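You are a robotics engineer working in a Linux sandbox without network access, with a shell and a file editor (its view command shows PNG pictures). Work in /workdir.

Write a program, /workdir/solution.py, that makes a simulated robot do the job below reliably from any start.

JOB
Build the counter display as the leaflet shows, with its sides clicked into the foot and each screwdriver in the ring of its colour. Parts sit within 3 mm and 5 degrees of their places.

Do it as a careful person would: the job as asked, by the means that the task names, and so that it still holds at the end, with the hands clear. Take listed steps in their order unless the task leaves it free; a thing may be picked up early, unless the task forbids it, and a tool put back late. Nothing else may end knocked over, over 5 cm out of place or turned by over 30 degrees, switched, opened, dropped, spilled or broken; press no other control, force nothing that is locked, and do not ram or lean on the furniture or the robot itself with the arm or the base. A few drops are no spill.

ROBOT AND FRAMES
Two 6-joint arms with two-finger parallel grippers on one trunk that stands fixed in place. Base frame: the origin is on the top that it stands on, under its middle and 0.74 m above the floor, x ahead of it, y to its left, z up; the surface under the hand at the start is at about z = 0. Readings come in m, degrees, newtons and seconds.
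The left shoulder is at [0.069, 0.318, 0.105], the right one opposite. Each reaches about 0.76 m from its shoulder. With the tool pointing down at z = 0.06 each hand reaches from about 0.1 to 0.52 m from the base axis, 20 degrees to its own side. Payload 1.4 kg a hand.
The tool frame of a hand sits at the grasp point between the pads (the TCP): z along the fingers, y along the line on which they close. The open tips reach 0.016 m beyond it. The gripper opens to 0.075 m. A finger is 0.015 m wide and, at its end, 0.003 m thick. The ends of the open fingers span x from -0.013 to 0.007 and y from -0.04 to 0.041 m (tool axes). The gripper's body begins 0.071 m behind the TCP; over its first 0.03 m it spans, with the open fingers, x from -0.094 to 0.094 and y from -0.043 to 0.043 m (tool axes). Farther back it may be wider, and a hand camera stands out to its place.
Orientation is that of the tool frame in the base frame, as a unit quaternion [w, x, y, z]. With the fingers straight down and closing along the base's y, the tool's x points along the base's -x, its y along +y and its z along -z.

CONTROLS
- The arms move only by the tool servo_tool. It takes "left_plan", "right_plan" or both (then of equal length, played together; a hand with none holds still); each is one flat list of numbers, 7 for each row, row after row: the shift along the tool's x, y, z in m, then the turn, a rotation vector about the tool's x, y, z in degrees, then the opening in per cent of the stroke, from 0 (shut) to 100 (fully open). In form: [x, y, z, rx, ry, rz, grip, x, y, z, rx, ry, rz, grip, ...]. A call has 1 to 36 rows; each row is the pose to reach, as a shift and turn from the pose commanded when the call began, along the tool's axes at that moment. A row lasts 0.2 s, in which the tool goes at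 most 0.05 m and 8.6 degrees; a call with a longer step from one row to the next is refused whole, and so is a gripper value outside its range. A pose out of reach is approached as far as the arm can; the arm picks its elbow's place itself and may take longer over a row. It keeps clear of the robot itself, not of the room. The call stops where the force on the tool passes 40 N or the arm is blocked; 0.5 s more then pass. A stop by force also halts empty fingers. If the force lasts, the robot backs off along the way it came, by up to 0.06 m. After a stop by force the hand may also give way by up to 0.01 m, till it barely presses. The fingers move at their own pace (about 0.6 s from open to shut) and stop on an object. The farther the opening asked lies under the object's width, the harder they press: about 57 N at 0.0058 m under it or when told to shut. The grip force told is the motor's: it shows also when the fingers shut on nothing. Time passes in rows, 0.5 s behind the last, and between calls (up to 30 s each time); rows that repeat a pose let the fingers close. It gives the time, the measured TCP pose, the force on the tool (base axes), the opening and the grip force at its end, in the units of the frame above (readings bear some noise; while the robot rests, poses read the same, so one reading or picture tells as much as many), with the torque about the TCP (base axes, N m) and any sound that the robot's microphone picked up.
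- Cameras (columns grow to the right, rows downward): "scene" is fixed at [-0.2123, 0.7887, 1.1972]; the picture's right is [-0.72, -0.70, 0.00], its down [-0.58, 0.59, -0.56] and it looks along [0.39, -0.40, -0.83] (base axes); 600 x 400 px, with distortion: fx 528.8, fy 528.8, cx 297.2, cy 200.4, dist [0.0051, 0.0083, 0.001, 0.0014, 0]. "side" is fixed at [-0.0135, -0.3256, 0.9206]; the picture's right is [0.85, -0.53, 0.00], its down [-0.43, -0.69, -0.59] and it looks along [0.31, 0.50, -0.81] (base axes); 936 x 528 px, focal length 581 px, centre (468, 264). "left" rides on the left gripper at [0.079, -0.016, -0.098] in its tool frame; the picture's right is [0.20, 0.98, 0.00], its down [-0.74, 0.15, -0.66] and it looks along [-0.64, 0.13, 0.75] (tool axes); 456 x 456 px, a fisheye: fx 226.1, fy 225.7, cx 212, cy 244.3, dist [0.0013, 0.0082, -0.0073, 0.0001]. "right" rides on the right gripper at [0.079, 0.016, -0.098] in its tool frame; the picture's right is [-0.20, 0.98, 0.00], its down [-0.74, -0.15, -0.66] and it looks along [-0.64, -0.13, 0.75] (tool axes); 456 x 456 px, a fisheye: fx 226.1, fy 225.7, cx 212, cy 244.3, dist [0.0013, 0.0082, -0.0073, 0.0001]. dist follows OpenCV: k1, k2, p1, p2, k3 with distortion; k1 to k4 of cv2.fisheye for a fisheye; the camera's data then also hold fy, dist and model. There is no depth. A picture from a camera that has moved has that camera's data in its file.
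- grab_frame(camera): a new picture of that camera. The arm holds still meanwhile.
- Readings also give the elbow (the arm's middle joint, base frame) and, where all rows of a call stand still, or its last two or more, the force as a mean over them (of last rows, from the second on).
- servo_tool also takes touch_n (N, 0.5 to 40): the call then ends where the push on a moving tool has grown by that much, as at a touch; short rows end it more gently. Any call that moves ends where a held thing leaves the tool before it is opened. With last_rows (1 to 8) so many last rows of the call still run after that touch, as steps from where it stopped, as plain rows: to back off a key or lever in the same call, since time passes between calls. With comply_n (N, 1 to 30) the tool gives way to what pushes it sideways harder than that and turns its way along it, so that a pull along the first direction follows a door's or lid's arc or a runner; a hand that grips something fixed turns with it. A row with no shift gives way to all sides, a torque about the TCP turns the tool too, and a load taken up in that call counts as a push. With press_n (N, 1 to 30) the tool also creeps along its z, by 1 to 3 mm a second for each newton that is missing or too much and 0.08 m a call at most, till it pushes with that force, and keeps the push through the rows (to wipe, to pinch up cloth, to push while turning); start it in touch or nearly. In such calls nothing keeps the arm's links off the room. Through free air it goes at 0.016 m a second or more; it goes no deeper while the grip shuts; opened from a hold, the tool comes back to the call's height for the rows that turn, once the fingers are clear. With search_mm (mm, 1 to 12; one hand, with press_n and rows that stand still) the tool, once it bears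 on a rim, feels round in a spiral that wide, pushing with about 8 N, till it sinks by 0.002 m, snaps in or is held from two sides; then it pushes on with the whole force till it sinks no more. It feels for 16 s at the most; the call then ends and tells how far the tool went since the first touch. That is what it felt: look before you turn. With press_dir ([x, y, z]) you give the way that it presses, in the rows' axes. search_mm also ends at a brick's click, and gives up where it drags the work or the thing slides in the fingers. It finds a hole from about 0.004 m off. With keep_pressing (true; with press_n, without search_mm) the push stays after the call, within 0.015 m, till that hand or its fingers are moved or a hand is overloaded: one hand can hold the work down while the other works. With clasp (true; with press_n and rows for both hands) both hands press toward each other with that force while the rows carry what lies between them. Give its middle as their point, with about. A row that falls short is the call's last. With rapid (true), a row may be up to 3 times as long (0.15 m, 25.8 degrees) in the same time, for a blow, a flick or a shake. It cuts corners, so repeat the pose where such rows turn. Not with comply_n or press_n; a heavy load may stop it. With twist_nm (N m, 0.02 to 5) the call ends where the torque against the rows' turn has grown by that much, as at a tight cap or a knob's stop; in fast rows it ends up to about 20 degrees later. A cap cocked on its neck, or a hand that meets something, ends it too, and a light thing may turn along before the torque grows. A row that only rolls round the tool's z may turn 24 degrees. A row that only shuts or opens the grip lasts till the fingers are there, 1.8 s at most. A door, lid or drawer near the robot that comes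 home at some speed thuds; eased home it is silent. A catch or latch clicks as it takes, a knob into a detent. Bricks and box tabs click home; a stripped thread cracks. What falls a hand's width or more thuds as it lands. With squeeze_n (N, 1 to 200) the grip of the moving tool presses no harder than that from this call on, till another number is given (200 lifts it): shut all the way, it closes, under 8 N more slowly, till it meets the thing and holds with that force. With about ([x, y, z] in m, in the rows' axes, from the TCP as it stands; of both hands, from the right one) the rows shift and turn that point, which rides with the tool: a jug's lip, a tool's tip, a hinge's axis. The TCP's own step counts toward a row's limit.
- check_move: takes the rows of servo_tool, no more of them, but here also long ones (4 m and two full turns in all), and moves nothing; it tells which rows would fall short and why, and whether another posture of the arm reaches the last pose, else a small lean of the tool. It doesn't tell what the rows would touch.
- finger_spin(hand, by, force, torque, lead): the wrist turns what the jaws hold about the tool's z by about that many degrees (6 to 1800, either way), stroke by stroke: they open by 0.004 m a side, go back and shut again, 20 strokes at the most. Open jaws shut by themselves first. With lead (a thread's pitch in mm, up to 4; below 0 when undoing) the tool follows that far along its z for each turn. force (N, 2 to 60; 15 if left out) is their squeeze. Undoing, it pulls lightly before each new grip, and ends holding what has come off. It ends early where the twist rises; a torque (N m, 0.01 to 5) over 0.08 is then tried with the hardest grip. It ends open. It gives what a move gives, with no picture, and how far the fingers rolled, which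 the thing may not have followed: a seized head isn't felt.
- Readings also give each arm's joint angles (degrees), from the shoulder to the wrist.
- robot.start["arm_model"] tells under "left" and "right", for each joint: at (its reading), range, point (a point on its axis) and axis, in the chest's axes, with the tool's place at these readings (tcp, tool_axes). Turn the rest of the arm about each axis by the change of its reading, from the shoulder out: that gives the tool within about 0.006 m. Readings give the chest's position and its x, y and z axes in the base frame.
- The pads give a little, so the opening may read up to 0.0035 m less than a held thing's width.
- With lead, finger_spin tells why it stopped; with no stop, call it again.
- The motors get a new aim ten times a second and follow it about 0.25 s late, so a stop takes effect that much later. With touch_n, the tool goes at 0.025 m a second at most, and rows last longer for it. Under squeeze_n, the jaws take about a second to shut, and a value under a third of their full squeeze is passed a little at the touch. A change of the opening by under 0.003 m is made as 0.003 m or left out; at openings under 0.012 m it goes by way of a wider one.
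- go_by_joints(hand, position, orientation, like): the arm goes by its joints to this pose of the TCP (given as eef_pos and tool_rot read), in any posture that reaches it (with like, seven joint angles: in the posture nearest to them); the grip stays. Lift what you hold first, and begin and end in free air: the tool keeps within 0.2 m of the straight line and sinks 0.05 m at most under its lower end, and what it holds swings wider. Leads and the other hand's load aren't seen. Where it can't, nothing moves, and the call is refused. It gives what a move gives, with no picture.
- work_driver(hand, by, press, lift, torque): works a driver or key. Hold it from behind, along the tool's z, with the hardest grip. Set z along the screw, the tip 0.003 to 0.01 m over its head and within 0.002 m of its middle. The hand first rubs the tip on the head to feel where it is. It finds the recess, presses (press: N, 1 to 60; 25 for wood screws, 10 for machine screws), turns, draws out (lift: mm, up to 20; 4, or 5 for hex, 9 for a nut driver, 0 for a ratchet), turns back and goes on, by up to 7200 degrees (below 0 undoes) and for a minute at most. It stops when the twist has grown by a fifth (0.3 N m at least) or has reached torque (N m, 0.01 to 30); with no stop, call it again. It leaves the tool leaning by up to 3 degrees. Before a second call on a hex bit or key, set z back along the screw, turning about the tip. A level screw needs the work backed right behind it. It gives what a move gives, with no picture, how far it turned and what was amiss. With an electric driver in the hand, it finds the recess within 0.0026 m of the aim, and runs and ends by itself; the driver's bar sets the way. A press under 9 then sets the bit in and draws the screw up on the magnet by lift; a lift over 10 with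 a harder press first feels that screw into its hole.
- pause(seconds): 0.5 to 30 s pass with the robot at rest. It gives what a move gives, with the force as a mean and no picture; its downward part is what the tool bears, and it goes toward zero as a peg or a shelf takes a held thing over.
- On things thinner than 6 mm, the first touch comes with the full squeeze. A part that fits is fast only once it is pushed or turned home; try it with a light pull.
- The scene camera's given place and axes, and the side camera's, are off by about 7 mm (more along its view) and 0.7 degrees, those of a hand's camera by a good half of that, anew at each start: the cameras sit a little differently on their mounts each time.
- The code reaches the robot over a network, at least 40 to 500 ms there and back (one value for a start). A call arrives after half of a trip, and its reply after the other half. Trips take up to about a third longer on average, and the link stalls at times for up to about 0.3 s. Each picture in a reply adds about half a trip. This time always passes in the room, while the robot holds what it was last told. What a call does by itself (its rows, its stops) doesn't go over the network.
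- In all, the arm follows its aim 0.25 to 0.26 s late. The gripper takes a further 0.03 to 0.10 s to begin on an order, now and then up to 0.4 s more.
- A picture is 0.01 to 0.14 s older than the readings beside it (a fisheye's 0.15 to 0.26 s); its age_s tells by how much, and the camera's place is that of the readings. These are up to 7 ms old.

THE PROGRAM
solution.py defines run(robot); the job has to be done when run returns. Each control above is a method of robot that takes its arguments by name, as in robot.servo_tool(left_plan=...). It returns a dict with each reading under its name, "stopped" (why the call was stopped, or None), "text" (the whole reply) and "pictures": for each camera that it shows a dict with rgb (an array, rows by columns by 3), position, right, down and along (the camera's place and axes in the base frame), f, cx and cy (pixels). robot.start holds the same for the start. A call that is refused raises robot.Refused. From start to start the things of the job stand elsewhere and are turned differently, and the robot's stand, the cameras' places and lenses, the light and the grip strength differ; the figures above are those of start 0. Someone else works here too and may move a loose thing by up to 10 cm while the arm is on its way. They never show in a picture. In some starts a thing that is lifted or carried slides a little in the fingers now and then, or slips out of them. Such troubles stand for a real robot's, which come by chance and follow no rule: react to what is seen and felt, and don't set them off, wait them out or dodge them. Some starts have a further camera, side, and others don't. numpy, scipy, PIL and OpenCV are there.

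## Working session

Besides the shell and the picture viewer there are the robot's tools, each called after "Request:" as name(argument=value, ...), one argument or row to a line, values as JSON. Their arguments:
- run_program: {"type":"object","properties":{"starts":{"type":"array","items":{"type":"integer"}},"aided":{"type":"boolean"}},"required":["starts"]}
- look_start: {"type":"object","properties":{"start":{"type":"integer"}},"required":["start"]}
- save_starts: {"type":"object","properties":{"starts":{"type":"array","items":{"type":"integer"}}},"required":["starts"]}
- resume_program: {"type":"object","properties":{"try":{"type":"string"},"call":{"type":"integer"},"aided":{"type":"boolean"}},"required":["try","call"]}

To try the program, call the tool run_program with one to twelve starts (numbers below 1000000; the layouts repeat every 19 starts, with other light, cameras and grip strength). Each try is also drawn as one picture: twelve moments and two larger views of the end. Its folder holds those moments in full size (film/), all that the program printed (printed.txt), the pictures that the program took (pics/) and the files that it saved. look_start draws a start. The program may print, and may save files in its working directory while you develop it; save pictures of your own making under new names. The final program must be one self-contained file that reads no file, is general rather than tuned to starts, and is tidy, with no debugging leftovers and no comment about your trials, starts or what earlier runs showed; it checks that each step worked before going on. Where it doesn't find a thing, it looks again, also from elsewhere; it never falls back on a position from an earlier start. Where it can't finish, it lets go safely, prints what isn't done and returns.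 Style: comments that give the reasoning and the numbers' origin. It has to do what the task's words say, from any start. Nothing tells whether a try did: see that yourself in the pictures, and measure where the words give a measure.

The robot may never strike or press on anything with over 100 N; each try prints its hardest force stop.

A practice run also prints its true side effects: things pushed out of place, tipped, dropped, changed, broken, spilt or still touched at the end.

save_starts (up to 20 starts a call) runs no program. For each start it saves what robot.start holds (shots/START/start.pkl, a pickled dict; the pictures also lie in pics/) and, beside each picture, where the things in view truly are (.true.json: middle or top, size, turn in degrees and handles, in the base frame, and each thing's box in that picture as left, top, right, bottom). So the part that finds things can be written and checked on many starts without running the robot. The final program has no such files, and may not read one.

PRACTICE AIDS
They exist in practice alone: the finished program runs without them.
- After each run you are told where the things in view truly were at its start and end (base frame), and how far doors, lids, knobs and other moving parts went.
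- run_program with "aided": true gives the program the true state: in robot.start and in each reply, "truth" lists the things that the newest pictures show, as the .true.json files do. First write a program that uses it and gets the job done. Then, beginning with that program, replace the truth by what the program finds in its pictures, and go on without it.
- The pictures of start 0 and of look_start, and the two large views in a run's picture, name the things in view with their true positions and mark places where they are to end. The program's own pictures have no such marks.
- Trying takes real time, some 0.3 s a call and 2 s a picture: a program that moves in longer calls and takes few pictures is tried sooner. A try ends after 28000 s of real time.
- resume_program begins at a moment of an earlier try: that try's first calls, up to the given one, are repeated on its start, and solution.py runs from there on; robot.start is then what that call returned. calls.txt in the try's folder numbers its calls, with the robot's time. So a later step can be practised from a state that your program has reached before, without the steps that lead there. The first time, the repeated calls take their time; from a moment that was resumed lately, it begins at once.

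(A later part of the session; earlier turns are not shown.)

```bash
cd /workdir; cat src/a_geometry.py src/b_shapes.py
```

```text
import cv2
import numpy as np
from scipy.spatial.transform import Rotation

MM = 0.001
HANDS = ("left", "right")


class Trouble(Exception):
    """A step did not work out; the text says what was seen or felt."""


# ---------------------------------------------------------------------------------------------
# Poses (4 x 4, m and degrees; most helpers also take stacks of them)
# ---------------------------------------------------------------------------------------------

def turn(axis, degrees):
    """Pose that turns about axis 0, 1 or 2."""
    angle = np.radians(degrees)
    i, j = (axis + 1) % 3, (axis + 2) % 3
    out = np.zeros(np.shape(angle) + (4, 4))
    out[..., 3, 3] = out[..., axis, axis] = 1
    out[..., i, i] = out[..., j, j] = np.cos(angle)
    out[..., j, i] = np.sin(angle)
    out[..., i, j] = -np.sin(angle)
    return out


def shift(x=0.0, y=0.0, z=0.0):
    offset = np.stack(np.broadcast_arrays(x, y, z), -1)
    out = np.zeros(offset.shape[:-1] + (4, 4)) + np.eye(4)
    out[..., :3, 3] = offset
    return out


def inverse(pose):
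    return np.linalg.inv(pose)


def carry(pose, points):
    """The points (n x 3) moved by the pose or by each pose of a stack."""
    return np.asarray(points, float) @ np.swapaxes(pose[..., :3, :3], -1, -2) + (
        pose[..., None, :3, 3] if np.ndim(points) > 1 else pose[..., :3, 3])


def from_step(step):
    """Pose from six numbers: shift (m) and rotation vector (rad)."""
    step = np.asarray(step, float)
    out = shift(step[..., 0], step[..., 1], step[..., 2])
    out[..., :3, :3] = Rotation.from_rotvec(step[..., 3:]).as_matrix()
    return out


def to_step(pose):
    return np.concatenate([pose[..., :3, 3], Rotation.from_matrix(pose[..., :3, :3]).as_rotvec()], -1)


def gap(a, b):
    """How far two poses lie apart: m and degrees."""
    step = to_step(inverse(a) @ b)
    return np.linalg.norm(step[..., :3], axis=-1), np.degrees(np.linalg.norm(step[..., 3:], axis=-1))


def between(a, b, shares):
    """Poses on the straight way from a to b."""
    return a @ from_step(np.multiply.outer(shares, to_step(inverse(a) @ b)))


def adjoint(pose):
    """Takes a small step (see from_step) in the pose's own axes to one in the outer axes."""
    out = np.zeros((6, 6))
    out[:3, :3] = out[3:, 3:] = pose[:3, :3]
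    out[:3, 3:] = np.cross(pose[:3, 3], pose[:3, :3].T).T
    return out


def spread(mm, degrees):
    """Standard deviations of a step; each argument is one number or three."""
    return np.r_[np.broadcast_to(mm, 3) * MM, np.radians(np.broadcast_to(degrees, 3))]


def heading(direction):
    return np.degrees(np.arctan2(direction[..., 1], direction[..., 0]))


def wrap(degrees):
    return (degrees + 180) % 360 - 180


def unit(vectors):
    return vectors / np.maximum(np.linalg.norm(vectors, axis=-1, keepdims=True), 1e-12)


def ramp(x, zero, one):
    return np.clip((x - zero) / (one - zero), 0, 1)


def box_distance(local, half):
    beyond = np.abs(local) - half
    return np.linalg.norm(np.maximum(beyond, 0), axis=-1) + np.minimum(beyond.max(-1), 0)


def grid(*axes):
    """All combinations of the given values, one flat array for each argument."""
    return [a.ravel() for a in np.meshgrid(*axes, indexing="ij")]


# ---------------------------------------------------------------------------------------------
# Kinematics. Lengths and ranges are those of robot.start["arm_model"] with its joints put upright.
# Joints: base yaw, shoulder, elbow, wrist pitch, wrist yaw, roll, in the same sense for both arms.
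# ---------------------------------------------------------------------------------------------

SHOULDER_OUT, UPPER_ARM, FOREARM, FOREARM_RISE, WRIST = 0.02, 0.264, 0.245, 0.06, 0.074
WRIST_TO_TCP = shift(0.044, 0, 0.1663)
DOWN = turn(1, 180)
JOINT_LOW = np.array([-148.0, -88, 2, -88, -88, -118])
JOINT_HIGH = np.array([148.0, 118, 175, 88, 88, 118])


def link_poses(base, q):
    """Poses of turret, upper arm, forearm, wrist and tool."""
    turret = base @ turn(2, q[..., 0])
    upper = turret @ shift(SHOULDER_OUT) @ turn(1, q[..., 1])
    fore = upper @ shift(z=UPPER_ARM) @ turn(1, q[..., 2] - 90)
    wrist = fore @ shift(FOREARM, 0, FOREARM_RISE) @ turn(1, q[..., 3] - 90)
    tool = wrist @ shift(z=-WRIST) @ turn(0, -q[..., 4]) @ DOWN @ turn(2, q[..., 5]) @ WRIST_TO_TCP
    return turret, upper, fore, wrist, tool


def joint_axes(base, q):
    """The steps of the tool in base axes (see from_step) for one radian of each joint: 6 x 6."""
    turret, upper, fore, wrist, tool = link_poses(base, q)
    centre = wrist @ shift(z=-WRIST)
    frames = [(turret, 2, 1), (upper, 1, 1), (fore, 1, 1), (wrist, 1, 1), (centre, 0, -1),
              (tool @ inverse(WRIST_TO_TCP), 2, 1)]
    return np.stack([sign * adjoint(frame)[:, 3 + axis] for frame, axis, sign in frames], 1)


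def weight_torques(q):
    """Rough torques (N m) of the arm's own weight on its joints; only their trend matters."""
    shoulder, fore, pitch = np.radians(np.moveaxis(np.cumsum(q[..., 1:4], -1), -1, 0))
    yaw, roll = np.radians(q[..., 4]), np.radians(q[..., 5])
    on_pitch = np.sin(pitch) * (0.8 + 0.45 * np.cos(yaw))
    on_elbow = on_pitch + 4.0 * np.sin(fore) - 1.1 * np.cos(fore)
    return np.stack([0 * yaw, on_elbow + 7.2 * np.sin(shoulder), on_elbow, on_pitch, 0.45 * np.cos(pitch) * np.sin(yaw),
                     -0.07 * np.sin(pitch) * np.sin(roll)], -1)


def solve_joints(base, tool):
    """Joint angles (elbow up) for a tool pose, and the degrees left to the nearest limit."""
    tool = inverse(base) @ tool
    centre = (tool @ inverse(WRIST_TO_TCP))[..., :3, 3]
    yaw = heading(centre)
    along = (turn(2, -yaw) @ tool)[..., :3, 2]
    wrist_yaw = -np.degrees(np.arcsin(np.clip(along[..., 1], -1, 1)))
    pitch = (np.arctan2(along[..., 0], along[..., 2]) + 0.5) % (2 * np.pi) - 0.5
    radius = np.hypot(centre[..., 0], centre[..., 1])
    out = radius - SHOULDER_OUT - WRIST * np.sin(pitch)
    up = centre[..., 2] - WRIST * np.cos(pitch)
    fore = np.hypot(FOREARM, FOREARM_RISE)
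    cosine = (out ** 2 + up ** 2 - UPPER_ARM ** 2 - fore ** 2) / (2 * UPPER_ARM * fore)
    bend = np.arccos(np.clip(cosine, -1, 1))
    shoulder = np.degrees(np.arctan2(out, up) - np.arctan2(fore * np.sin(bend), UPPER_ARM + fore * np.cos(bend)))
    elbow = np.degrees(bend + np.arctan2(FOREARM_RISE, FOREARM))
    pitch = np.degrees(pitch)
    rest = inverse(turn(2, yaw) @ turn(1, pitch - 180) @ turn(0, -wrist_yaw) @ DOWN) @ tool
    q = np.stack([yaw, shoulder, elbow, pitch - shoulder - elbow, wrist_yaw, heading(rest[..., :3, 0])], -1)
    return q, np.where(cosine < 1, joint_room(q), -1.0)


def joint_room(q):
    """Degrees to the nearest limit. Postures near the singular ones (elbow stretched, wrist turned
    square, wrist over the base axis) count as limits: small tool moves need wide joint moves there."""
    room = np.minimum(q - JOINT_LOW, JOINT_HIGH - q).min(-1)
    shoulder, fore, pitch = np.radians(np.moveaxis(np.cumsum(q[..., 1:4], -1), -1, 0))
    radius = (SHOULDER_OUT + UPPER_ARM * np.sin(shoulder) + FOREARM * np.sin(fore)
              - FOREARM_RISE * np.cos(fore) + WRIST * np.sin(pitch))
    return np.minimum.reduce([room, (q[..., 2] - 25) / 2, 78 - np.abs(q[..., 4]), (radius - 0.09) * 300])


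# ---------------------------------------------------------------------------------------------
# Shapes, in mm. Outer sizes are the parts' own; details were measured in rectified close-ups.
# ---------------------------------------------------------------------------------------------

PURPLE, WOOD, RED, BLUE, YELLOW, GREEN, ORANGE, STEEL, BLACK, PAPER = range(10)
# Kinds of edge: between two faces, round a dark opening, between two colours on one face, and one
# that is always seen against the background.
RIM, OPENING, PRINT, OUTLINE = range(4)


class Shape:
    """What the cameras and the planner know of a thing."""

    def __init__(self):
        self.edges = np.zeros((0, 15))   # point, tangent, the normals of both faces, colour, kind, slack
        self.probes = np.zeros((0, 5))   # point, colour, +1 where that colour must be and -1 where not
        self.boxes = np.zeros((0, 2, 3))  # middle, half size
        self.shrink = 0.6 * MM           # the boxes hide the thing's own edges only this far inside
        self.proof = 0.7                 # the share of its edges that a picture must bear out
        self.stances = [(np.eye(4), spread(0.1, 0.05))]   # how it may rest, and how exactly

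    def edge(self, a, b, normal, other, colour, kind=RIM, spacing=4.0, slack=1.0):
        """Samples along a straight edge. For an opening or a print, `other` points away from the colour."""
        a, b = np.asarray(a, float), np.asarray(b, float)
        length = np.linalg.norm(b - a)
        count = max(1, int(length / spacing))
        points = a + np.outer(np.linspace(0, 1, count + 2)[1:-1], b - a)
        rest = np.r_[(b - a) / length, unit(np.asarray(normal, float)), unit(np.asarray(other, float)), colour, kind, slack]
        self.edges = np.vstack([self.edges, np.c_[points * MM, np.tile(rest, (count, 1))]])

    def outline(self, corners, normal, colour, kind, spacing=4.0, hole=False):
        """A closed line on a face, anticlockwise about its normal; the colour lies outside a hole."""
        corners = np.asarray(corners, float)
        for a, b in zip(corners, np.roll(corners, -1, 0)):
            self.edge(a, b, normal, np.cross(b - a, normal) * (-1 if hole else 1), colour, kind, spacing)

    def prism(self, corners, depth, colour, spacing=4.0):
        """A flat part: corners of one face, anticlockwise about `depth`, which leads to the other."""
        corners, depth = np.asarray(corners, float), np.asarray(depth, float)
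        outward = unit(np.cross(np.roll(corners, -1, 0) - corners, depth))
        for k, (a, b) in enumerate(zip(corners, np.roll(corners, -1, 0))):
            if np.linalg.norm(b - a) > 4:
                self.edge(a, b, -depth, outward[k], colour, spacing=spacing)
                self.edge(a + depth, b + depth, depth, outward[k], colour, spacing=spacing)
            if np.cross(outward[k - 1], outward[k]) @ depth > 0:
                self.edge(a, a + depth, outward[k - 1], outward[k], colour, spacing=min(spacing, 3.0))

    def loft(self, profile, sides, colour, spacing=3.0):
        """A faceted round part about z from (z, radius) pairs, with corners on the y axis."""
        angles = np.radians(90 + 360 * np.arange(sides) / sides)
        spokes = np.c_[np.cos(angles), np.sin(angles), np.zeros(sides)]
        rings = [spokes * radius + [0, 0, z] for z, radius in profile]
        for low, high in zip(rings, rings[1:]):
            faces = np.cross(np.roll(low, -1, 0) - low, high - low)
            for k in range(sides):
                self.edge(low[k], high[k], faces[k - 1], faces[k], colour, spacing=spacing)
        return rings

    def box(self, low, high):
        low, high = np.array(low) * MM, np.array(high) * MM
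        self.boxes = np.concatenate([self.boxes, [[(low + high) / 2, np.abs(high - low) / 2]]])

    def probe(self, x, y, z, colour, sign=1):
        points = np.stack(grid(x, y, z), -1) * MM
        self.probes = np.vstack([self.probes, np.c_[points, np.tile([colour, sign], (len(points), 1))]])

    def skin(self, spacing=0.012):
        """Points all over the boxes, for the planner."""
        out = []
        for middle, half in self.boxes:
            axes = [np.linspace(-h, h, int(2 * h / spacing) + 2) for h in half]
            points = np.stack(grid(*axes), -1)
            out.append(middle + points[(np.abs(points) > half - 1e-6).sum(1) >= 2])
        return np.vstack(out)


def rectangle(half_x, half_y, z, y=0.0):
    return [(-half_x, y - half_y, z), (half_x, y - half_y, z), (half_x, y + half_y, z), (-half_x, y + half_y, z)]


def circle(radius, y, z, sides):
    """A polygon whose sides touch the circle at their middles, where the samples lie."""
    angles = np.linspace(0, 2 * np.pi, sides, endpoint=False)
    radius = radius / np.cos(np.pi / sides)
    return np.c_[radius * np.cos(angles), y + radius * np.sin(angles), np.full(sides, z)]


def board(half_x, half_y, height, colour, spacing):
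    shape = Shape()
    shape.prism(rectangle(half_x, half_y, 0), (0, 0, height), colour, spacing)
    shape.box((-half_x, -half_y, 0), (half_x, half_y, height))
    return shape


# The display's axes: x to its back, y to the left as seen from the front, z up.
SIDE_Y, FOOT_TOP, RAIL_TOP, REST_TOP = 110, 26, 14, 25
TAB_DEPTH, TENON_HEIGHT, POST_TOP, FORK_X, FORK_BOTTOM = 19, 16, 170, 51, 136
STEPS = {"three-hole rail": (12, 96), "two-hole rail": (-38, 48)}   # tenon's x, step's height on the side
# Ring colours and their y, as in the leaflet's view from above.
RINGS = {"three-hole rail": {RED: 72, BLUE: 0, YELLOW: -72}, "two-hole rail": {GREEN: 36, ORANGE: -36}}
DRIVERS = {"yellow driver": YELLOW, "blue driver": BLUE, "red driver": RED,   # in the leaflet's order
           "orange driver": ORANGE, "green driver": GREEN}
# The rest's slots, as the poses of what stands in them.
IN_REST = {"first side": shift(-0.04, 0.07, REST_TOP * MM), "second side": shift(-0.04, 0, REST_TOP * MM),
           "sign": shift(0, -0.07, 0.005) @ turn(2, 90)}


def foot_shape():
    shape = board(66, 130, FOOT_TOP, PURPLE, 5)
    for y in (-SIDE_Y, SIDE_Y):
        shape.outline(rectangle(35.3, 4.9, FOOT_TOP, y), (0, 0, 1), PURPLE, OPENING, 2.5, hole=True)
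    shape.probe(np.linspace(-58, 58, 5), [-123, -90, -45, 0, 45, 90, 123], FOOT_TOP, PURPLE)
    shape.probe([-80, 80], np.linspace(-120, 120, 7), FOOT_TOP / 2, PURPLE, -1)
    shape.probe(np.linspace(-55, 55, 4), [-144, 144], FOOT_TOP / 2, PURPLE, -1)
    return shape


def rail_shape(rings):
    shape = board(20, 128, RAIL_TOP, WOOD, 4)
    for y in (-SIDE_Y, SIDE_Y):
        shape.outline(rectangle(10.3, 4.9, RAIL_TOP, y), (0, 0, 1), WOOD, OPENING, 2.5, hole=True)
    for colour, y in rings.items():
        shape.outline(circle(18, y, RAIL_TOP, 28), (0, 0, 1), colour, PRINT)
        shape.outline(circle(5.5, y, RAIL_TOP, 8), (0, 0, 1), colour, PRINT, hole=True)
        shape.probe([-9, 9], [y - 9, y + 9], RAIL_TOP, colour)
        shape.probe([-12, 12], y, RAIL_TOP, colour)
        shape.probe(0, [y - 12, y + 12], RAIL_TOP, colour)
        shape.probe([-12, 12], [y - 25, y + 25], RAIL_TOP, WOOD)
    shape.probe([-14, 14], [-122, -100, 100, 122], RAIL_TOP, WOOD)
    shape.probe([-32, 32], np.linspace(-120, 120, 7), RAIL_TOP / 2, WOOD, -1)
    shape.probe(0, [-140, 140], RAIL_TOP / 2, WOOD, -1)
    return shape


def side_shape():
    """The origin lies midway between the shoulders that sit on the foot."""
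    def tenon(x, z):
        top = z + TENON_HEIGHT
        return [(x - 10, z), (x - 10, top - 2), (x - 8, top), (x + 8, top), (x + 10, top - 2), (x + 10, z)]

    profile = [(-62, 0), (-62, 48), *tenon(*STEPS["two-hole rail"]), (-14, 48), (-14, 96),
               *tenon(*STEPS["three-hole rail"]), (40, 96), (40, POST_TOP), (46, POST_TOP), (48, POST_TOP - 3),
               (48, FORK_BOTTOM), (54, FORK_BOTTOM), (54, POST_TOP - 3), (56, POST_TOP), (62, POST_TOP), (62, 0),
               (35, 0), (35, 3 - TAB_DEPTH), (32, -TAB_DEPTH), (-32, -TAB_DEPTH), (-35, 3 - TAB_DEPTH), (-35, 0)]
    shape = Shape()
    shape.stances = [(shift(z=REST_TOP * MM), spread(0.7, (2.5, 0.5, 0)))]   # it can lean in its slot
    shape.prism([(x, -4.5, z) for x, z in profile], (0, 9, 0), WOOD, 3.5)
    for x0, x1, z0, z1 in [(-35, 35, -TAB_DEPTH, 0), (-62, 62, 0, 48), (-14, 62, 48, 96), (-48, -28, 48, 64),
                           (2, 22, 96, 112), (40, 62, 96, POST_TOP)]:
        shape.box((x0, -4.5, z0), (x1, 4.5, z1))
    shape.probe([-56, -30, 0, 30, 56], 0, [8, 40], WOOD)
    shape.probe([-7, 25, 56], 0, [65, 90], WOOD)
    shape.probe([46, 56], 0, [110, 130], WOOD)
    shape.probe([44, 58], 0, [150, 165], WOOD)
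    shape.probe(-38, 0, 57, WOOD)
    shape.probe(12, 0, 105, WOOD)
    for x, z in [(-72, 35), (-60, 62), (-38, 78), (-26, 90), (-10, 110), (12, 126), (28, 140), (28, 165),
                 (51, 182), (73, 165), (73, 130), (73, 95), (73, 60)]:
        shape.probe(x, 0, z, WOOD, -1)
    return shape


def sign_shape():
    """The origin lies at the middle of the lower edge. Both faces bear the same print."""
    shape = board(2.5, 130, 110, PURPLE, 5)
    shape.stances = [(shift(z=5 * MM), spread(0.7, (0.3, 2.5, 0)))]
    shape.probe(0, np.linspace(-118, 118, 7), [22, 98], PURPLE)
    shape.probe(0, [-118, 118], [47, 72], PURPLE)
    shape.probe(0, np.linspace(-118, 118, 7), 120, PURPLE, -1)
    shape.probe(0, [-140, 140], [30, 60, 95], PURPLE, -1)
    return shape


def rest_shape():
    shape = board(138, 88, REST_TOP, WOOD, 6)
    shape.probe(np.linspace(-128, 128, 6), [-40, 35, 80], REST_TOP, WOOD)
    shape.probe([-152, 152], np.linspace(-75, 75, 4), 12, WOOD, -1)
    shape.probe(np.linspace(-120, 120, 5), [-102, 102], 12, WOOD, -1)
    return shape


def driver_shape(colour, stubby):
    """z runs from the handle's front face toward its butt; lying on a flat, x is up."""
    if stubby:
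        handle, butt, shaft, blade, radius = [(0, 10), (5, 14.4), (9, 14.4), (18, 11.5), (29, 14.4), (39, 14.4), (50, 11)], 56, 40, 13, 3.0
    else:
        handle, butt, shaft, blade, radius = [(0, 9.5), (6, 14.4), (12, 14.4), (30, 11), (52, 14.4), (93, 14.4)], 100, 100, 12, 2.75
    shape = Shape()
    shape.shaft, shape.butt, shape.shrink = shaft * MM, butt * MM, 5 * MM
    shape.stances = [(shift(z=12.5 * MM) @ turn(1, -90), spread(0.3, (2, 0.5, 0)))]
    rings = shape.loft(handle, 6, colour)
    for k in range(6):
        for ring, inner, kind in ((rings[0], rings[1], RIM), (rings[-1], rings[-2], PRINT)):
            along = ring[k] - ring[k - 1]
            face = np.cross(along, (inner[k] - ring[k]) * (1 if kind == RIM else -1))
            shape.edge(ring[k - 1], ring[k], face, (0, 0, -1 if kind == RIM else 1), colour, kind, 3)
    shape.loft([(blade - shaft, radius), (0, radius)], 12, STEEL, 4)
    shape.loft([(1 - shaft, radius - 0.8), (blade - shaft, radius - 0.4)], 12, BLACK, 2)
    shape.box((-12.5, -14.4, 0), (12.5, 14.4, butt))
    shape.box((-radius, -radius, -shaft), (radius, radius, 0))
    for z in np.linspace(6, butt - 13, 6):
        shape.probe(0, [-7, 7], z, colour)
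        shape.probe(0, [-22, 22], z, colour, -1)
    shape.probe(0, [-7, 7], [-14, butt + 8], colour, -1)
    return shape


LEAFLET_LEAN = 26.8   # an A3 sheet (297 mm) that stands 265 mm high


def leaflet_shape():
    """The origin lies at the middle of the lower edge, z up the sheet, x into it."""
    shape = Shape()
    shape.outline([(0, 210, 1), (0, -210, 1), (0, -210, 297), (0, 210, 297)], (-1, 0, 0), PAPER, PRINT, 8)
    shape.stances = [(turn(1, LEAFLET_LEAN), spread(1, (0.2, 1, 0)))]
    shape.proof = 0.45   # it hardly stands out from the wall
    shape.box((0, -210, 0), (3, 210, 297))
    shape.probe(0, [-195, -10, 20, 195], [8, 40, 80], PAPER)
    shape.probe(0, np.linspace(-190, 190, 7), -14, PAPER, -1)
    shape.probe(0, [-224, 224], [10, 40], PAPER, -1)
    shape.probe(0, np.linspace(-155, -45, 5), 76, PURPLE)
    shape.probe(0, [-150, -50], 30, WOOD)
    shape.probe(0, np.linspace(-155, -45, 5), [7, 105], PURPLE, -1)
    return shape


def finger_shape(width):
    """The outlines of both fingers in the tool's axes, measured in the hand cameras' pictures."""
    corners = np.array([(-53.6, 2.5, -40.4), (-17.8, 0.06, -0.85), (-4.2, 0, 14.4), (7, 0, 14.3),
                        (6.8, 2.76, 13.9), (7.2, 7.3, -13.1), (7.3, 22.4, -49.5)])
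    outward = [(0, -1, 0), (0, -1, 0), (0, -1, 1), (0, 0, 1), (0, 1, 0), (0, 1, 0)]
    shape = Shape()
    for mirror in ([1, 1, 1], [1, -1, 1]):
        line = (corners + [0, width / MM / 2, 0]) * mirror
        for a, b, away in zip(line, line[1:], outward):
            shape.edge(a, b, (0, 0, 0), np.multiply(away, mirror), BLACK, OUTLINE, 3)
    return shape


def arm_boxes(width):
    """What hides things from a camera: boxes round each link of link_poses."""
    turret, upper, fore, wrist, tool = [Shape() for _ in range(5)]
    turret.box((-45, -45, -105), (55, 45, 35))
    upper.box((-38, -45, -30), (38, 45, 300))
    fore.box((-35, -40, -35), (275, 40, 95))
    wrist.box((-35, -35, -105), (105, 35, 35))
    tool.box((-95, -57, -92), (8, 57, -60))
    tool.box((-95, -32, -210), (-10, 32, -92))
    for side in (-1, 1):
        for back, thick, low, high in [(-18, 6, 0, 16), (-32, 9, -15, 0), (-46, 16, -30, -15),
                                       (-60, 22, -45, -30), (-88, 28, -62, -45)]:
            tool.box((back, side * width / MM / 2, low), (8.5, side * (width / MM / 2 + thick), high))
    return [link.boxes for link in (turret, upper, fore, wrist, tool)]


def arm_spheres(width):
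    """Spheres (middle and radius, m) that fill the upper arm, forearm, wrist and hand."""
    upper = [(0, 0, z, 42) for z in (150, 210, 264)]
    fore = [(40, 0, 40, 38), *((x, 0, 60, 34) for x in (90, 130, 170, 210, 245))]
    wrist = [(0, 0, -40, 30), (0, 0, -74, 32), (45, 0, -74, 32), (75, 0, -74, 32)]
    hand = [(x, y, -82, 15) for x in (-80, -56, -32, -8) for y in (-30, -10, 10, 30)]
    hand += [(-44, 0, z, 30) for z in (-110, -135, -160)] + [(-80, 0, -103, 20)]
    hand += [(x, 0, -126, 13) for x in (0, 20, 40, 60)]
    for side in (-1, 1):
        for z, back, thick in [(13.5, -6, 4), (7, -12, 4.5), (0, -18, 5.2), (-8, -25, 6.6), (-17, -33, 9),
                               (-27, -42, 13), (-39, -53, 18), (-52, -70, 23), (-63, -94, 22)]:
            hand += [(x, side * (width / MM + thick) / 2, z, thick / 2)
                     for x in np.linspace(back + thick / 2, 7.5 - thick / 2, 4)]
    return [np.array(spheres) * MM for spheres in (upper, fore, wrist, hand)]
```

```bash
cd /workdir; sed -n 1,330p src/c_vision.py
```

```text
# ---------------------------------------------------------------------------------------------
# Pictures
# ---------------------------------------------------------------------------------------------

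# ln(red / green) and ln(blue / green) of each material once the table is made grey, the share of
# that which is left where the surface shines, and the scatter.
COLOURS = {PURPLE: (0.95, 0.62, 0.4, 0.16), WOOD: (0.27, -0.45, 0.65, 0.1), RED: (1.4, -0.3, 0.55, 0.2),
           BLUE: (-0.55, 0.72, 0.5, 0.17), YELLOW: (0.22, -1.8, 0.55, 0.17), GREEN: (-0.9, -0.68, 0.55, 0.18),
           ORANGE: (0.75, -0.85, 0.7, 0.13), PAPER: (0.05, -0.08, 0.0, 0.1)}


def chroma(rgb):
    logs = np.log(rgb + 3)   # the 3 counts keep the grain of dark pixels from looking like colour
    return logs[..., ::2] - logs[..., 1:2]


def sample(image, pixels):
    """Interpolated values at pixels (rows x columns x 2)."""
    return cv2.remap(image, pixels.astype(np.float32), None, cv2.INTER_LINEAR, borderMode=cv2.BORDER_REPLICATE)


def hidden(eye, points, boxes):
    """Which points lie behind one of the boxes (a stack of poses, and half sizes)."""
    poses, half = boxes
    local = inverse(poses)
    start = carry(local, eye)[:, None].astype(np.float32)
    way = carry(local, points).astype(np.float32) - start
    way[way == 0] = 1e-9
    middle, reach = -start / way, np.abs(half[:, None].astype(np.float32) / way)
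    enter, leave = (middle - reach).max(-1), (middle + reach).min(-1)
    return ((enter < leave) & (enter < 1) & (enter > 0)).any(0)


class Picture:
    def __init__(self, camera, data):
        self.camera, self.data = camera, data
        self.fisheye = data.get("model") == "fisheye"
        self.rgb = data["rgb"].astype(np.float32)
        self.tones = np.sqrt(self.rgb)   # evens out the grain between light and dark
        self.maps = {}

    def pixels(self, local):
        """Where points in the camera's axes are drawn."""
        data, k = self.data, self.data.get("dist", np.zeros(5))
        x, y, z = np.moveaxis(local, -1, 0)
        if self.fisheye:
            radius = np.hypot(x, y) + 1e-12
            angle = np.minimum(np.arctan2(radius, z), 1.4)
            scale = angle * np.polyval([*k[3::-1], 1], angle * angle) / radius
            x, y = x * scale, y * scale
        else:
            x, y = np.clip([x, y] / np.maximum(z, 1e-3), -2, 2)
            square = x * x + y * y
            scale = np.polyval([k[4], k[1], k[0], 1], square)
            x, y = (x * scale + 2 * k[2] * x * y + k[3] * (square + 2 * x * x),
                    y * scale + 2 * k[3] * x * y + k[2] * (square + 2 * y * y))
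        return np.stack([data["f"] * x + data["cx"], data.get("fy", data["f"]) * y + data["cy"]], -1)

    def within(self, pixels, margin=3):
        size = np.array(self.rgb.shape[1::-1])
        inside = ((pixels > margin) & (pixels < size - 1 - margin)).all(-1)
        if self.fisheye:   # the corners beyond the lens's circle are black
            inside &= np.linalg.norm(pixels - size / 2, axis=-1) < 0.52 * size[0] - margin
        return inside

    def balance(self, eye):
        """Takes the colour cast off: the table, gathered over this camera's pictures, is grey."""
        table = np.stack(grid(np.arange(0.05, 0.5, 0.02), np.arange(-0.4, 0.5, 0.02), 0.0), -1)
        pixels = self.pixels(carry(inverse(eye), table))
        smooth = cv2.GaussianBlur(self.rgb, (0, 0), 0.6)
        seen = sample(smooth, pixels[None])[0][self.within(pixels)]
        greys = chroma(seen)[(np.abs(chroma(seen)).max(-1) < 0.25) & (seen.min(-1) > 55)]
        self.camera.greys = np.vstack([self.camera.greys, greys])[:3000]
        self.chroma = chroma(smooth) - np.median(self.camera.greys, 0).astype(np.float32)
        self.light = smooth.max(-1)

    def likeness(self, colour):
        """How well each pixel fits the material: 0 to 1."""
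        if colour not in self.maps:
            grey = ramp(np.abs(self.chroma).max(-1), 0.45, 0.25)
            if colour == BLACK:
                value = grey * ramp(self.light, 90, 60)
            elif colour == STEEL:
                value = grey
            else:
                a, b, faded, scatter = COLOURS[colour]
                share = np.clip(self.chroma @ np.float32([a, b]) / (a * a + b * b), faded, 1.3)
                miss = np.hypot(self.chroma[..., 0] - share * a, self.chroma[..., 1] - share * b)
                value = ramp(miss, 1.6 * scatter, 0.7 * scatter)
                if colour == PAPER:
                    value = value * ramp(self.light / np.median(self.light[self.light > 55]), 1.05, 1.3)
            self.maps[colour] = value.astype(np.float32)
        return self.maps[colour]

    def probe(self, shape, poses, eye, boxes):
        """For each pose of a stack: how much of the shape's colours the picture shows (-1 to 1),
        and the share of its probes that are in view."""
        pixels = self.pixels(carry(inverse(eye) @ poses, shape.probes[:, :3]))
        seen = self.within(pixels) & (sample(self.blocked(eye, boxes), pixels) < 0.5)
        total, share = np.zeros((2, len(poses)))
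        colours, signs = shape.probes[:, 3:].T
        wanted = np.unique(colours[signs > 0])
        for colour in wanted:
            values = sample(self.likeness(int(colour)), pixels)
            inner, outer = (colours == colour) & (signs > 0), (colours == colour) & (signs < 0)
            total += ((2 * values - 1) * seen)[:, inner].mean(1)
            share += seen[:, inner].mean(1)
            if outer.any():
                total -= (values * seen)[:, outer].mean(1)
        return total / len(wanted), share / len(wanted)

    def blocked(self, eye, boxes):
        """A mask of what the arms cover."""
        if "arms" not in self.maps:
            mask = np.zeros(self.rgb.shape[:2], np.float32)
            spread = np.stack(grid(*[np.linspace(-1, 1, 4)] * 3), -1)
            for pose, half in zip(*boxes):
                local = carry(inverse(eye) @ pose, spread * half)
                if (local[:, 2] > 0.02).sum() > 8:
                    cv2.fillConvexPoly(mask, cv2.convexHull(self.pixels(local[local[:, 2] > 0.02]).astype(np.int32)), 1)
            self.maps["arms"] = mask
        return self.maps["arms"]

    def trace(self, pixels, normals, reach, colours, kinds):
        """Looks along each normal, `reach` pixels either way, for the edge that is expected there.
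        Gives how far out it lies and how clear it is (0 to 1)."""
        steps = np.arange(-np.ceil(reach.max()) - 3, np.ceil(reach.max()) + 3.1, 0.5)
        lines = pixels[:, None] + steps[:, None] * normals[:, None]
        along = (normals[:, ::-1] * [1, -1])[:, None]
        tones = sum(sample(self.tones, lines + k * along) for k in (-0.8, 0, 0.8)) / 3
        change = cv2.GaussianBlur(tones[:, 2:] - tones[:, :-2], (5, 1), 1.0)[:, 4:-4]
        contrast = np.linalg.norm(change, axis=-1)
        like = np.zeros(lines.shape[:2], np.float32)
        for colour in np.unique(colours):
            like[colours == colour] = sample(self.likeness(int(colour)), lines[colours == colour])
        inner = np.maximum(like[:, 2:-8], like[:, :-10] * 0.8)
        outer = np.minimum(like[:, 8:-2], like[:, 10:])
        kind, darker = kinds[:, None], change.sum(-1) < 0
        fits = np.select([kind == RIM, kind == OPENING, colours[:, None] == STEEL],
                         [0.7 * np.maximum(inner, outer) * (0.4 + 0.6 * np.minimum(inner, outer)), inner * darker, 0.7],
                         inner * (1 - 0.55 * outer))
        peak = np.zeros_like(fits, bool)
        peak[:, 1:-1] = (contrast[:, 1:-1] >= contrast[:, :-2]) & (contrast[:, 1:-1] > contrast[:, 2:])
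        steps = steps[5:-5]
        clear = peak * fits * ramp(contrast, 0.12, 0.4) * (0.6 + 0.4 * ramp(contrast, 0.4, 2.0))
        clear = clear * (np.abs(steps) <= reach[:, None])
        best = np.clip((clear * np.exp(-0.7 * (steps / reach[:, None]) ** 2)).argmax(1), 1, len(steps) - 2)
        rows = np.arange(len(best))
        before, at, after = (contrast[rows, best + k] for k in (-1, 0, 1))
        fine = np.clip(0.5 * (before - after) / np.minimum(before - 2 * at + after, -1e-6), -0.5, 0.5)
        return steps[best] + 0.5 * fine, clear[rows, best]


# ---------------------------------------------------------------------------------------------
# What is known of the room. One Kalman filter holds the things, the cameras and the arms' own
# errors, so that each picture of any thing also tells where the hand truly is.
# ---------------------------------------------------------------------------------------------

SLOP = spread(1.2, 0.3)   # how far a hand lies from where the model of its arm's errors puts it


class Node:
    """A camera or a thing: its pose in its parent's axes (or the base's), known only roughly."""

    def __init__(self, world, name, parent=None, pose=None, shape=None, sigma=np.zeros(6)):
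        self.world, self.name, self.parent, self.pose, self.shape = world, name, parent, pose, shape
        self.span = world.allot(self, sigma)
        self.greys = np.zeros((1, 2))
        self.lost = None   # where it last was, while it is missing

    def place(self):
        own = self.pose @ from_step(self.world.trial[self.span][:6])
        return self.parent.place() @ own if self.parent else own

    def slope(self):
        """The node's step in base axes for each of the filter's unknowns."""
        out = self.parent.slope() if self.parent else np.zeros((6, len(self.world.trial)))
        out[:, self.span] += adjoint(self.place())
        return out

    def commit(self):
        if self.pose is not None:
            self.pose = self.pose @ from_step(self.world.trial[self.span][:6])

    def loosen(self, sigma, about=np.eye(4)):
        """Allows for an unseen move about a frame given in the node's axes."""
        span, root = slice(self.span.start, self.span.start + 6), adjoint(about) * sigma
        self.world.cover[span, span] += root @ root.T

    def reset(self, parent, pose, sigma):
        self.parent, self.pose, self.lost = parent, pose, None
        self.world.cover[self.span] = self.world.cover[:, self.span] = 0
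        self.loosen(sigma)

    def attach(self, parent):
        """Gives the node another parent; its place and what is known of it stay."""
        place, change = self.place(), np.eye(len(self.world.trial))
        change[self.span] = adjoint(inverse(place)) @ (self.slope() - (parent.slope() if parent else 0))
        self.world.cover = change @ self.world.cover @ change.T
        self.parent, self.pose = parent, inverse(parent.place()) @ place if parent else place

    def turn_over(self, symmetry):
        """Swaps the pose for one that looks the same."""
        change = np.eye(len(self.world.trial))
        change[self.span, self.span] = adjoint(inverse(symmetry))
        self.pose, self.world.cover = self.pose @ symmetry, change @ self.world.cover @ change.T

    def settle(self, stance, sigma):
        """Takes it as measured that the thing rests in this stance: at that height and level."""
        self.attach(None)
        world, frame = self.world, self.place() @ inverse(stance)
        level = shift(*frame[:2, 3]) @ turn(2, heading(frame[:3, 0]))
        rows = (adjoint(inverse(level)) @ self.slope())[2:5] / sigma[2:5, None]
        gain = np.linalg.solve(rows @ world.cover @ rows.T + np.eye(3), rows @ world.cover).T
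        world.trial = -gain @ (to_step(inverse(level) @ frame)[2:5] / sigma[2:5])
        world.commit(world.cover - gain @ rows @ world.cover)

    def lose(self, fallen=False):
        """Marks the thing as missing. Unless it has fallen, its old place stays out of bounds."""
        self.lost = self.place()
        if fallen:
            self.parent = self.pose = None

    def distance(self, points):
        """How far each point lies from the thing's boxes."""
        local = carry(inverse(self.place()), points)[..., None, :] - self.shape.boxes[:, 0]
        return box_distance(local, self.shape.boxes[:, 1]).min(-1)

    def pose_in(self, ancestor):
        return np.eye(4) if self is ancestor else self.parent.pose_in(ancestor) @ self.pose

    def root(self):
        return self.parent.root() if self.parent else self

    def rides(self, other):
        return self is other or (self.parent is not None and self.parent.rides(other))


class Arm(Node):
    """The tool's true pose. Behind a small leftover step (the node's own pose), the unknowns are
    each joint's zero error, each joint's sag per N m, and a step of the whole arm."""

    def __init__(self, world, hand, start):
        sigma = np.r_[SLOP, np.radians([1, 1, 1, 3, 3, 3]), np.radians([0, 0.1, 0.2, 0.6, 0.6, 0.6]), spread(5, 0.5)]
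        super().__init__(world, hand, None, np.eye(4), None, sigma)
        self.errors = np.r_[np.zeros(6), np.radians([0, 0.05, 0.15, 0.4, 0.6, 0.6]), np.zeros(6)]
        self.base = shift(0.06, 0.3 if hand == "left" else -0.3, 0.1051)
        # Pointing down, the tips are off by millimetres though the angles are off by degrees: the
        # arm's step largely undoes the zero errors there.
        usual = self.base @ shift(0.3, 0, -0.05) @ DOWN
        axes, tie = joint_axes(self.base, solve_joints(self.base, usual)[0]), np.eye(len(sigma))
        tie[18:21, 6:12] = -(axes[:3] + np.cross(axes[3:].T, usual[:3, 3]).T)
        world.cover[self.span, self.span] = (tie * sigma) @ (tie * sigma).T
        self.read_joints = None
        self.note(start)
        self.aim = self.read
        # Only the mount is taken from a picture's data: its place and the tool's reading are about
        # 1 mm apart, so mixing the two would spoil every aim.
        self.camera = Node(world, hand, self, inverse(self.read) @ camera_pose(start["pictures"][hand]), sigma=spread(3, 0.3))

    def note(self, reply):
        """Takes a new reading. The farther the joints went, the less of the leftover step stays."""
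        w, x, y, z = reply[self.name + "_tool_rot"]
        self.read, self.width = shift(*reply[self.name + "_eef_pos"]), reply[self.name + "_width"]
        self.read[:3, :3] = Rotation.from_quat([x, y, z, w]).as_matrix()
        joints = solve_joints(self.base, self.read)[0]
        if self.read_joints is not None:
            self.slacken(np.exp(-np.linalg.norm(joints - self.read_joints) / 40))
        self.read_joints = joints

    def slacken(self, keep):
        own = slice(self.span.start, self.span.start + 6)
        self.pose = from_step(keep * to_step(self.pose))
        self.world.cover[own] *= keep
        self.world.cover[:, own] *= keep
        self.loosen(SLOP * np.sqrt(1 - keep ** 2))

    def truth(self, read_joints):
        """The arm's true base and joint angles for read ones."""
        zero, sag, step = (self.errors + self.world.trial[self.span][6:]).reshape(3, 6)
        return self.base @ from_step(step), read_joints + np.degrees(zero + sag * weight_torques(read_joints))

    def links(self, read_joints):
        *links, tool = link_poses(*self.truth(read_joints))
        return [*links, tool @ super().place()]

    def place(self):
        return self.links(self.read_joints)[-1]

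    def solve(self, tool):
        """The joint readings at which the tool truly has this pose, and their room to the limits."""
        true, room = solve_joints(self.truth(self.read_joints)[0], tool @ inverse(self.pose))
        read = true
        for _ in range(2):
            read = read + true - self.truth(read)[1]
        return read, np.minimum(room, joint_room(read))

    def slope(self):
        base, joints = self.truth(self.read_joints)
        axes, out = joint_axes(base, joints), np.zeros((6, len(self.world.trial)))
        out[:, self.span] = np.c_[adjoint(self.place()), axes, axes * weight_torques(self.read_joints), adjoint(base)]
        return out

    def commit(self):
        super().commit()
        self.errors = self.errors + self.world.trial[self.span][6:]

    def boxes(self, joints=None):
        links = self.links(self.read_joints if joints is None else joints)
        return gather([(pose, boxes, 0) for pose, boxes in zip(links, arm_boxes(self.width))])


def camera_pose(data):
    out = shift(*data["position"])
    out[:3, :3] = Rotation.from_matrix(np.c_[data["right"], data["down"], data["along"]]).as_matrix()
    return out


def gather(items):
    """Poses and half sizes of all boxes, from (pose, boxes, shrink) triples."""
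    return (np.concatenate([pose @ shift(*boxes[:, 0].T) for pose, boxes, _ in items]),
            np.concatenate([np.maximum(boxes[:, 1] - shrink, 1e-5) for _, boxes, shrink in items]))


def join(*boxes):
    return tuple(np.concatenate(part) for part in zip(*boxes))


class Sight:
    """The edges of one thing that a picture should show, and how the picture bears them out."""
```

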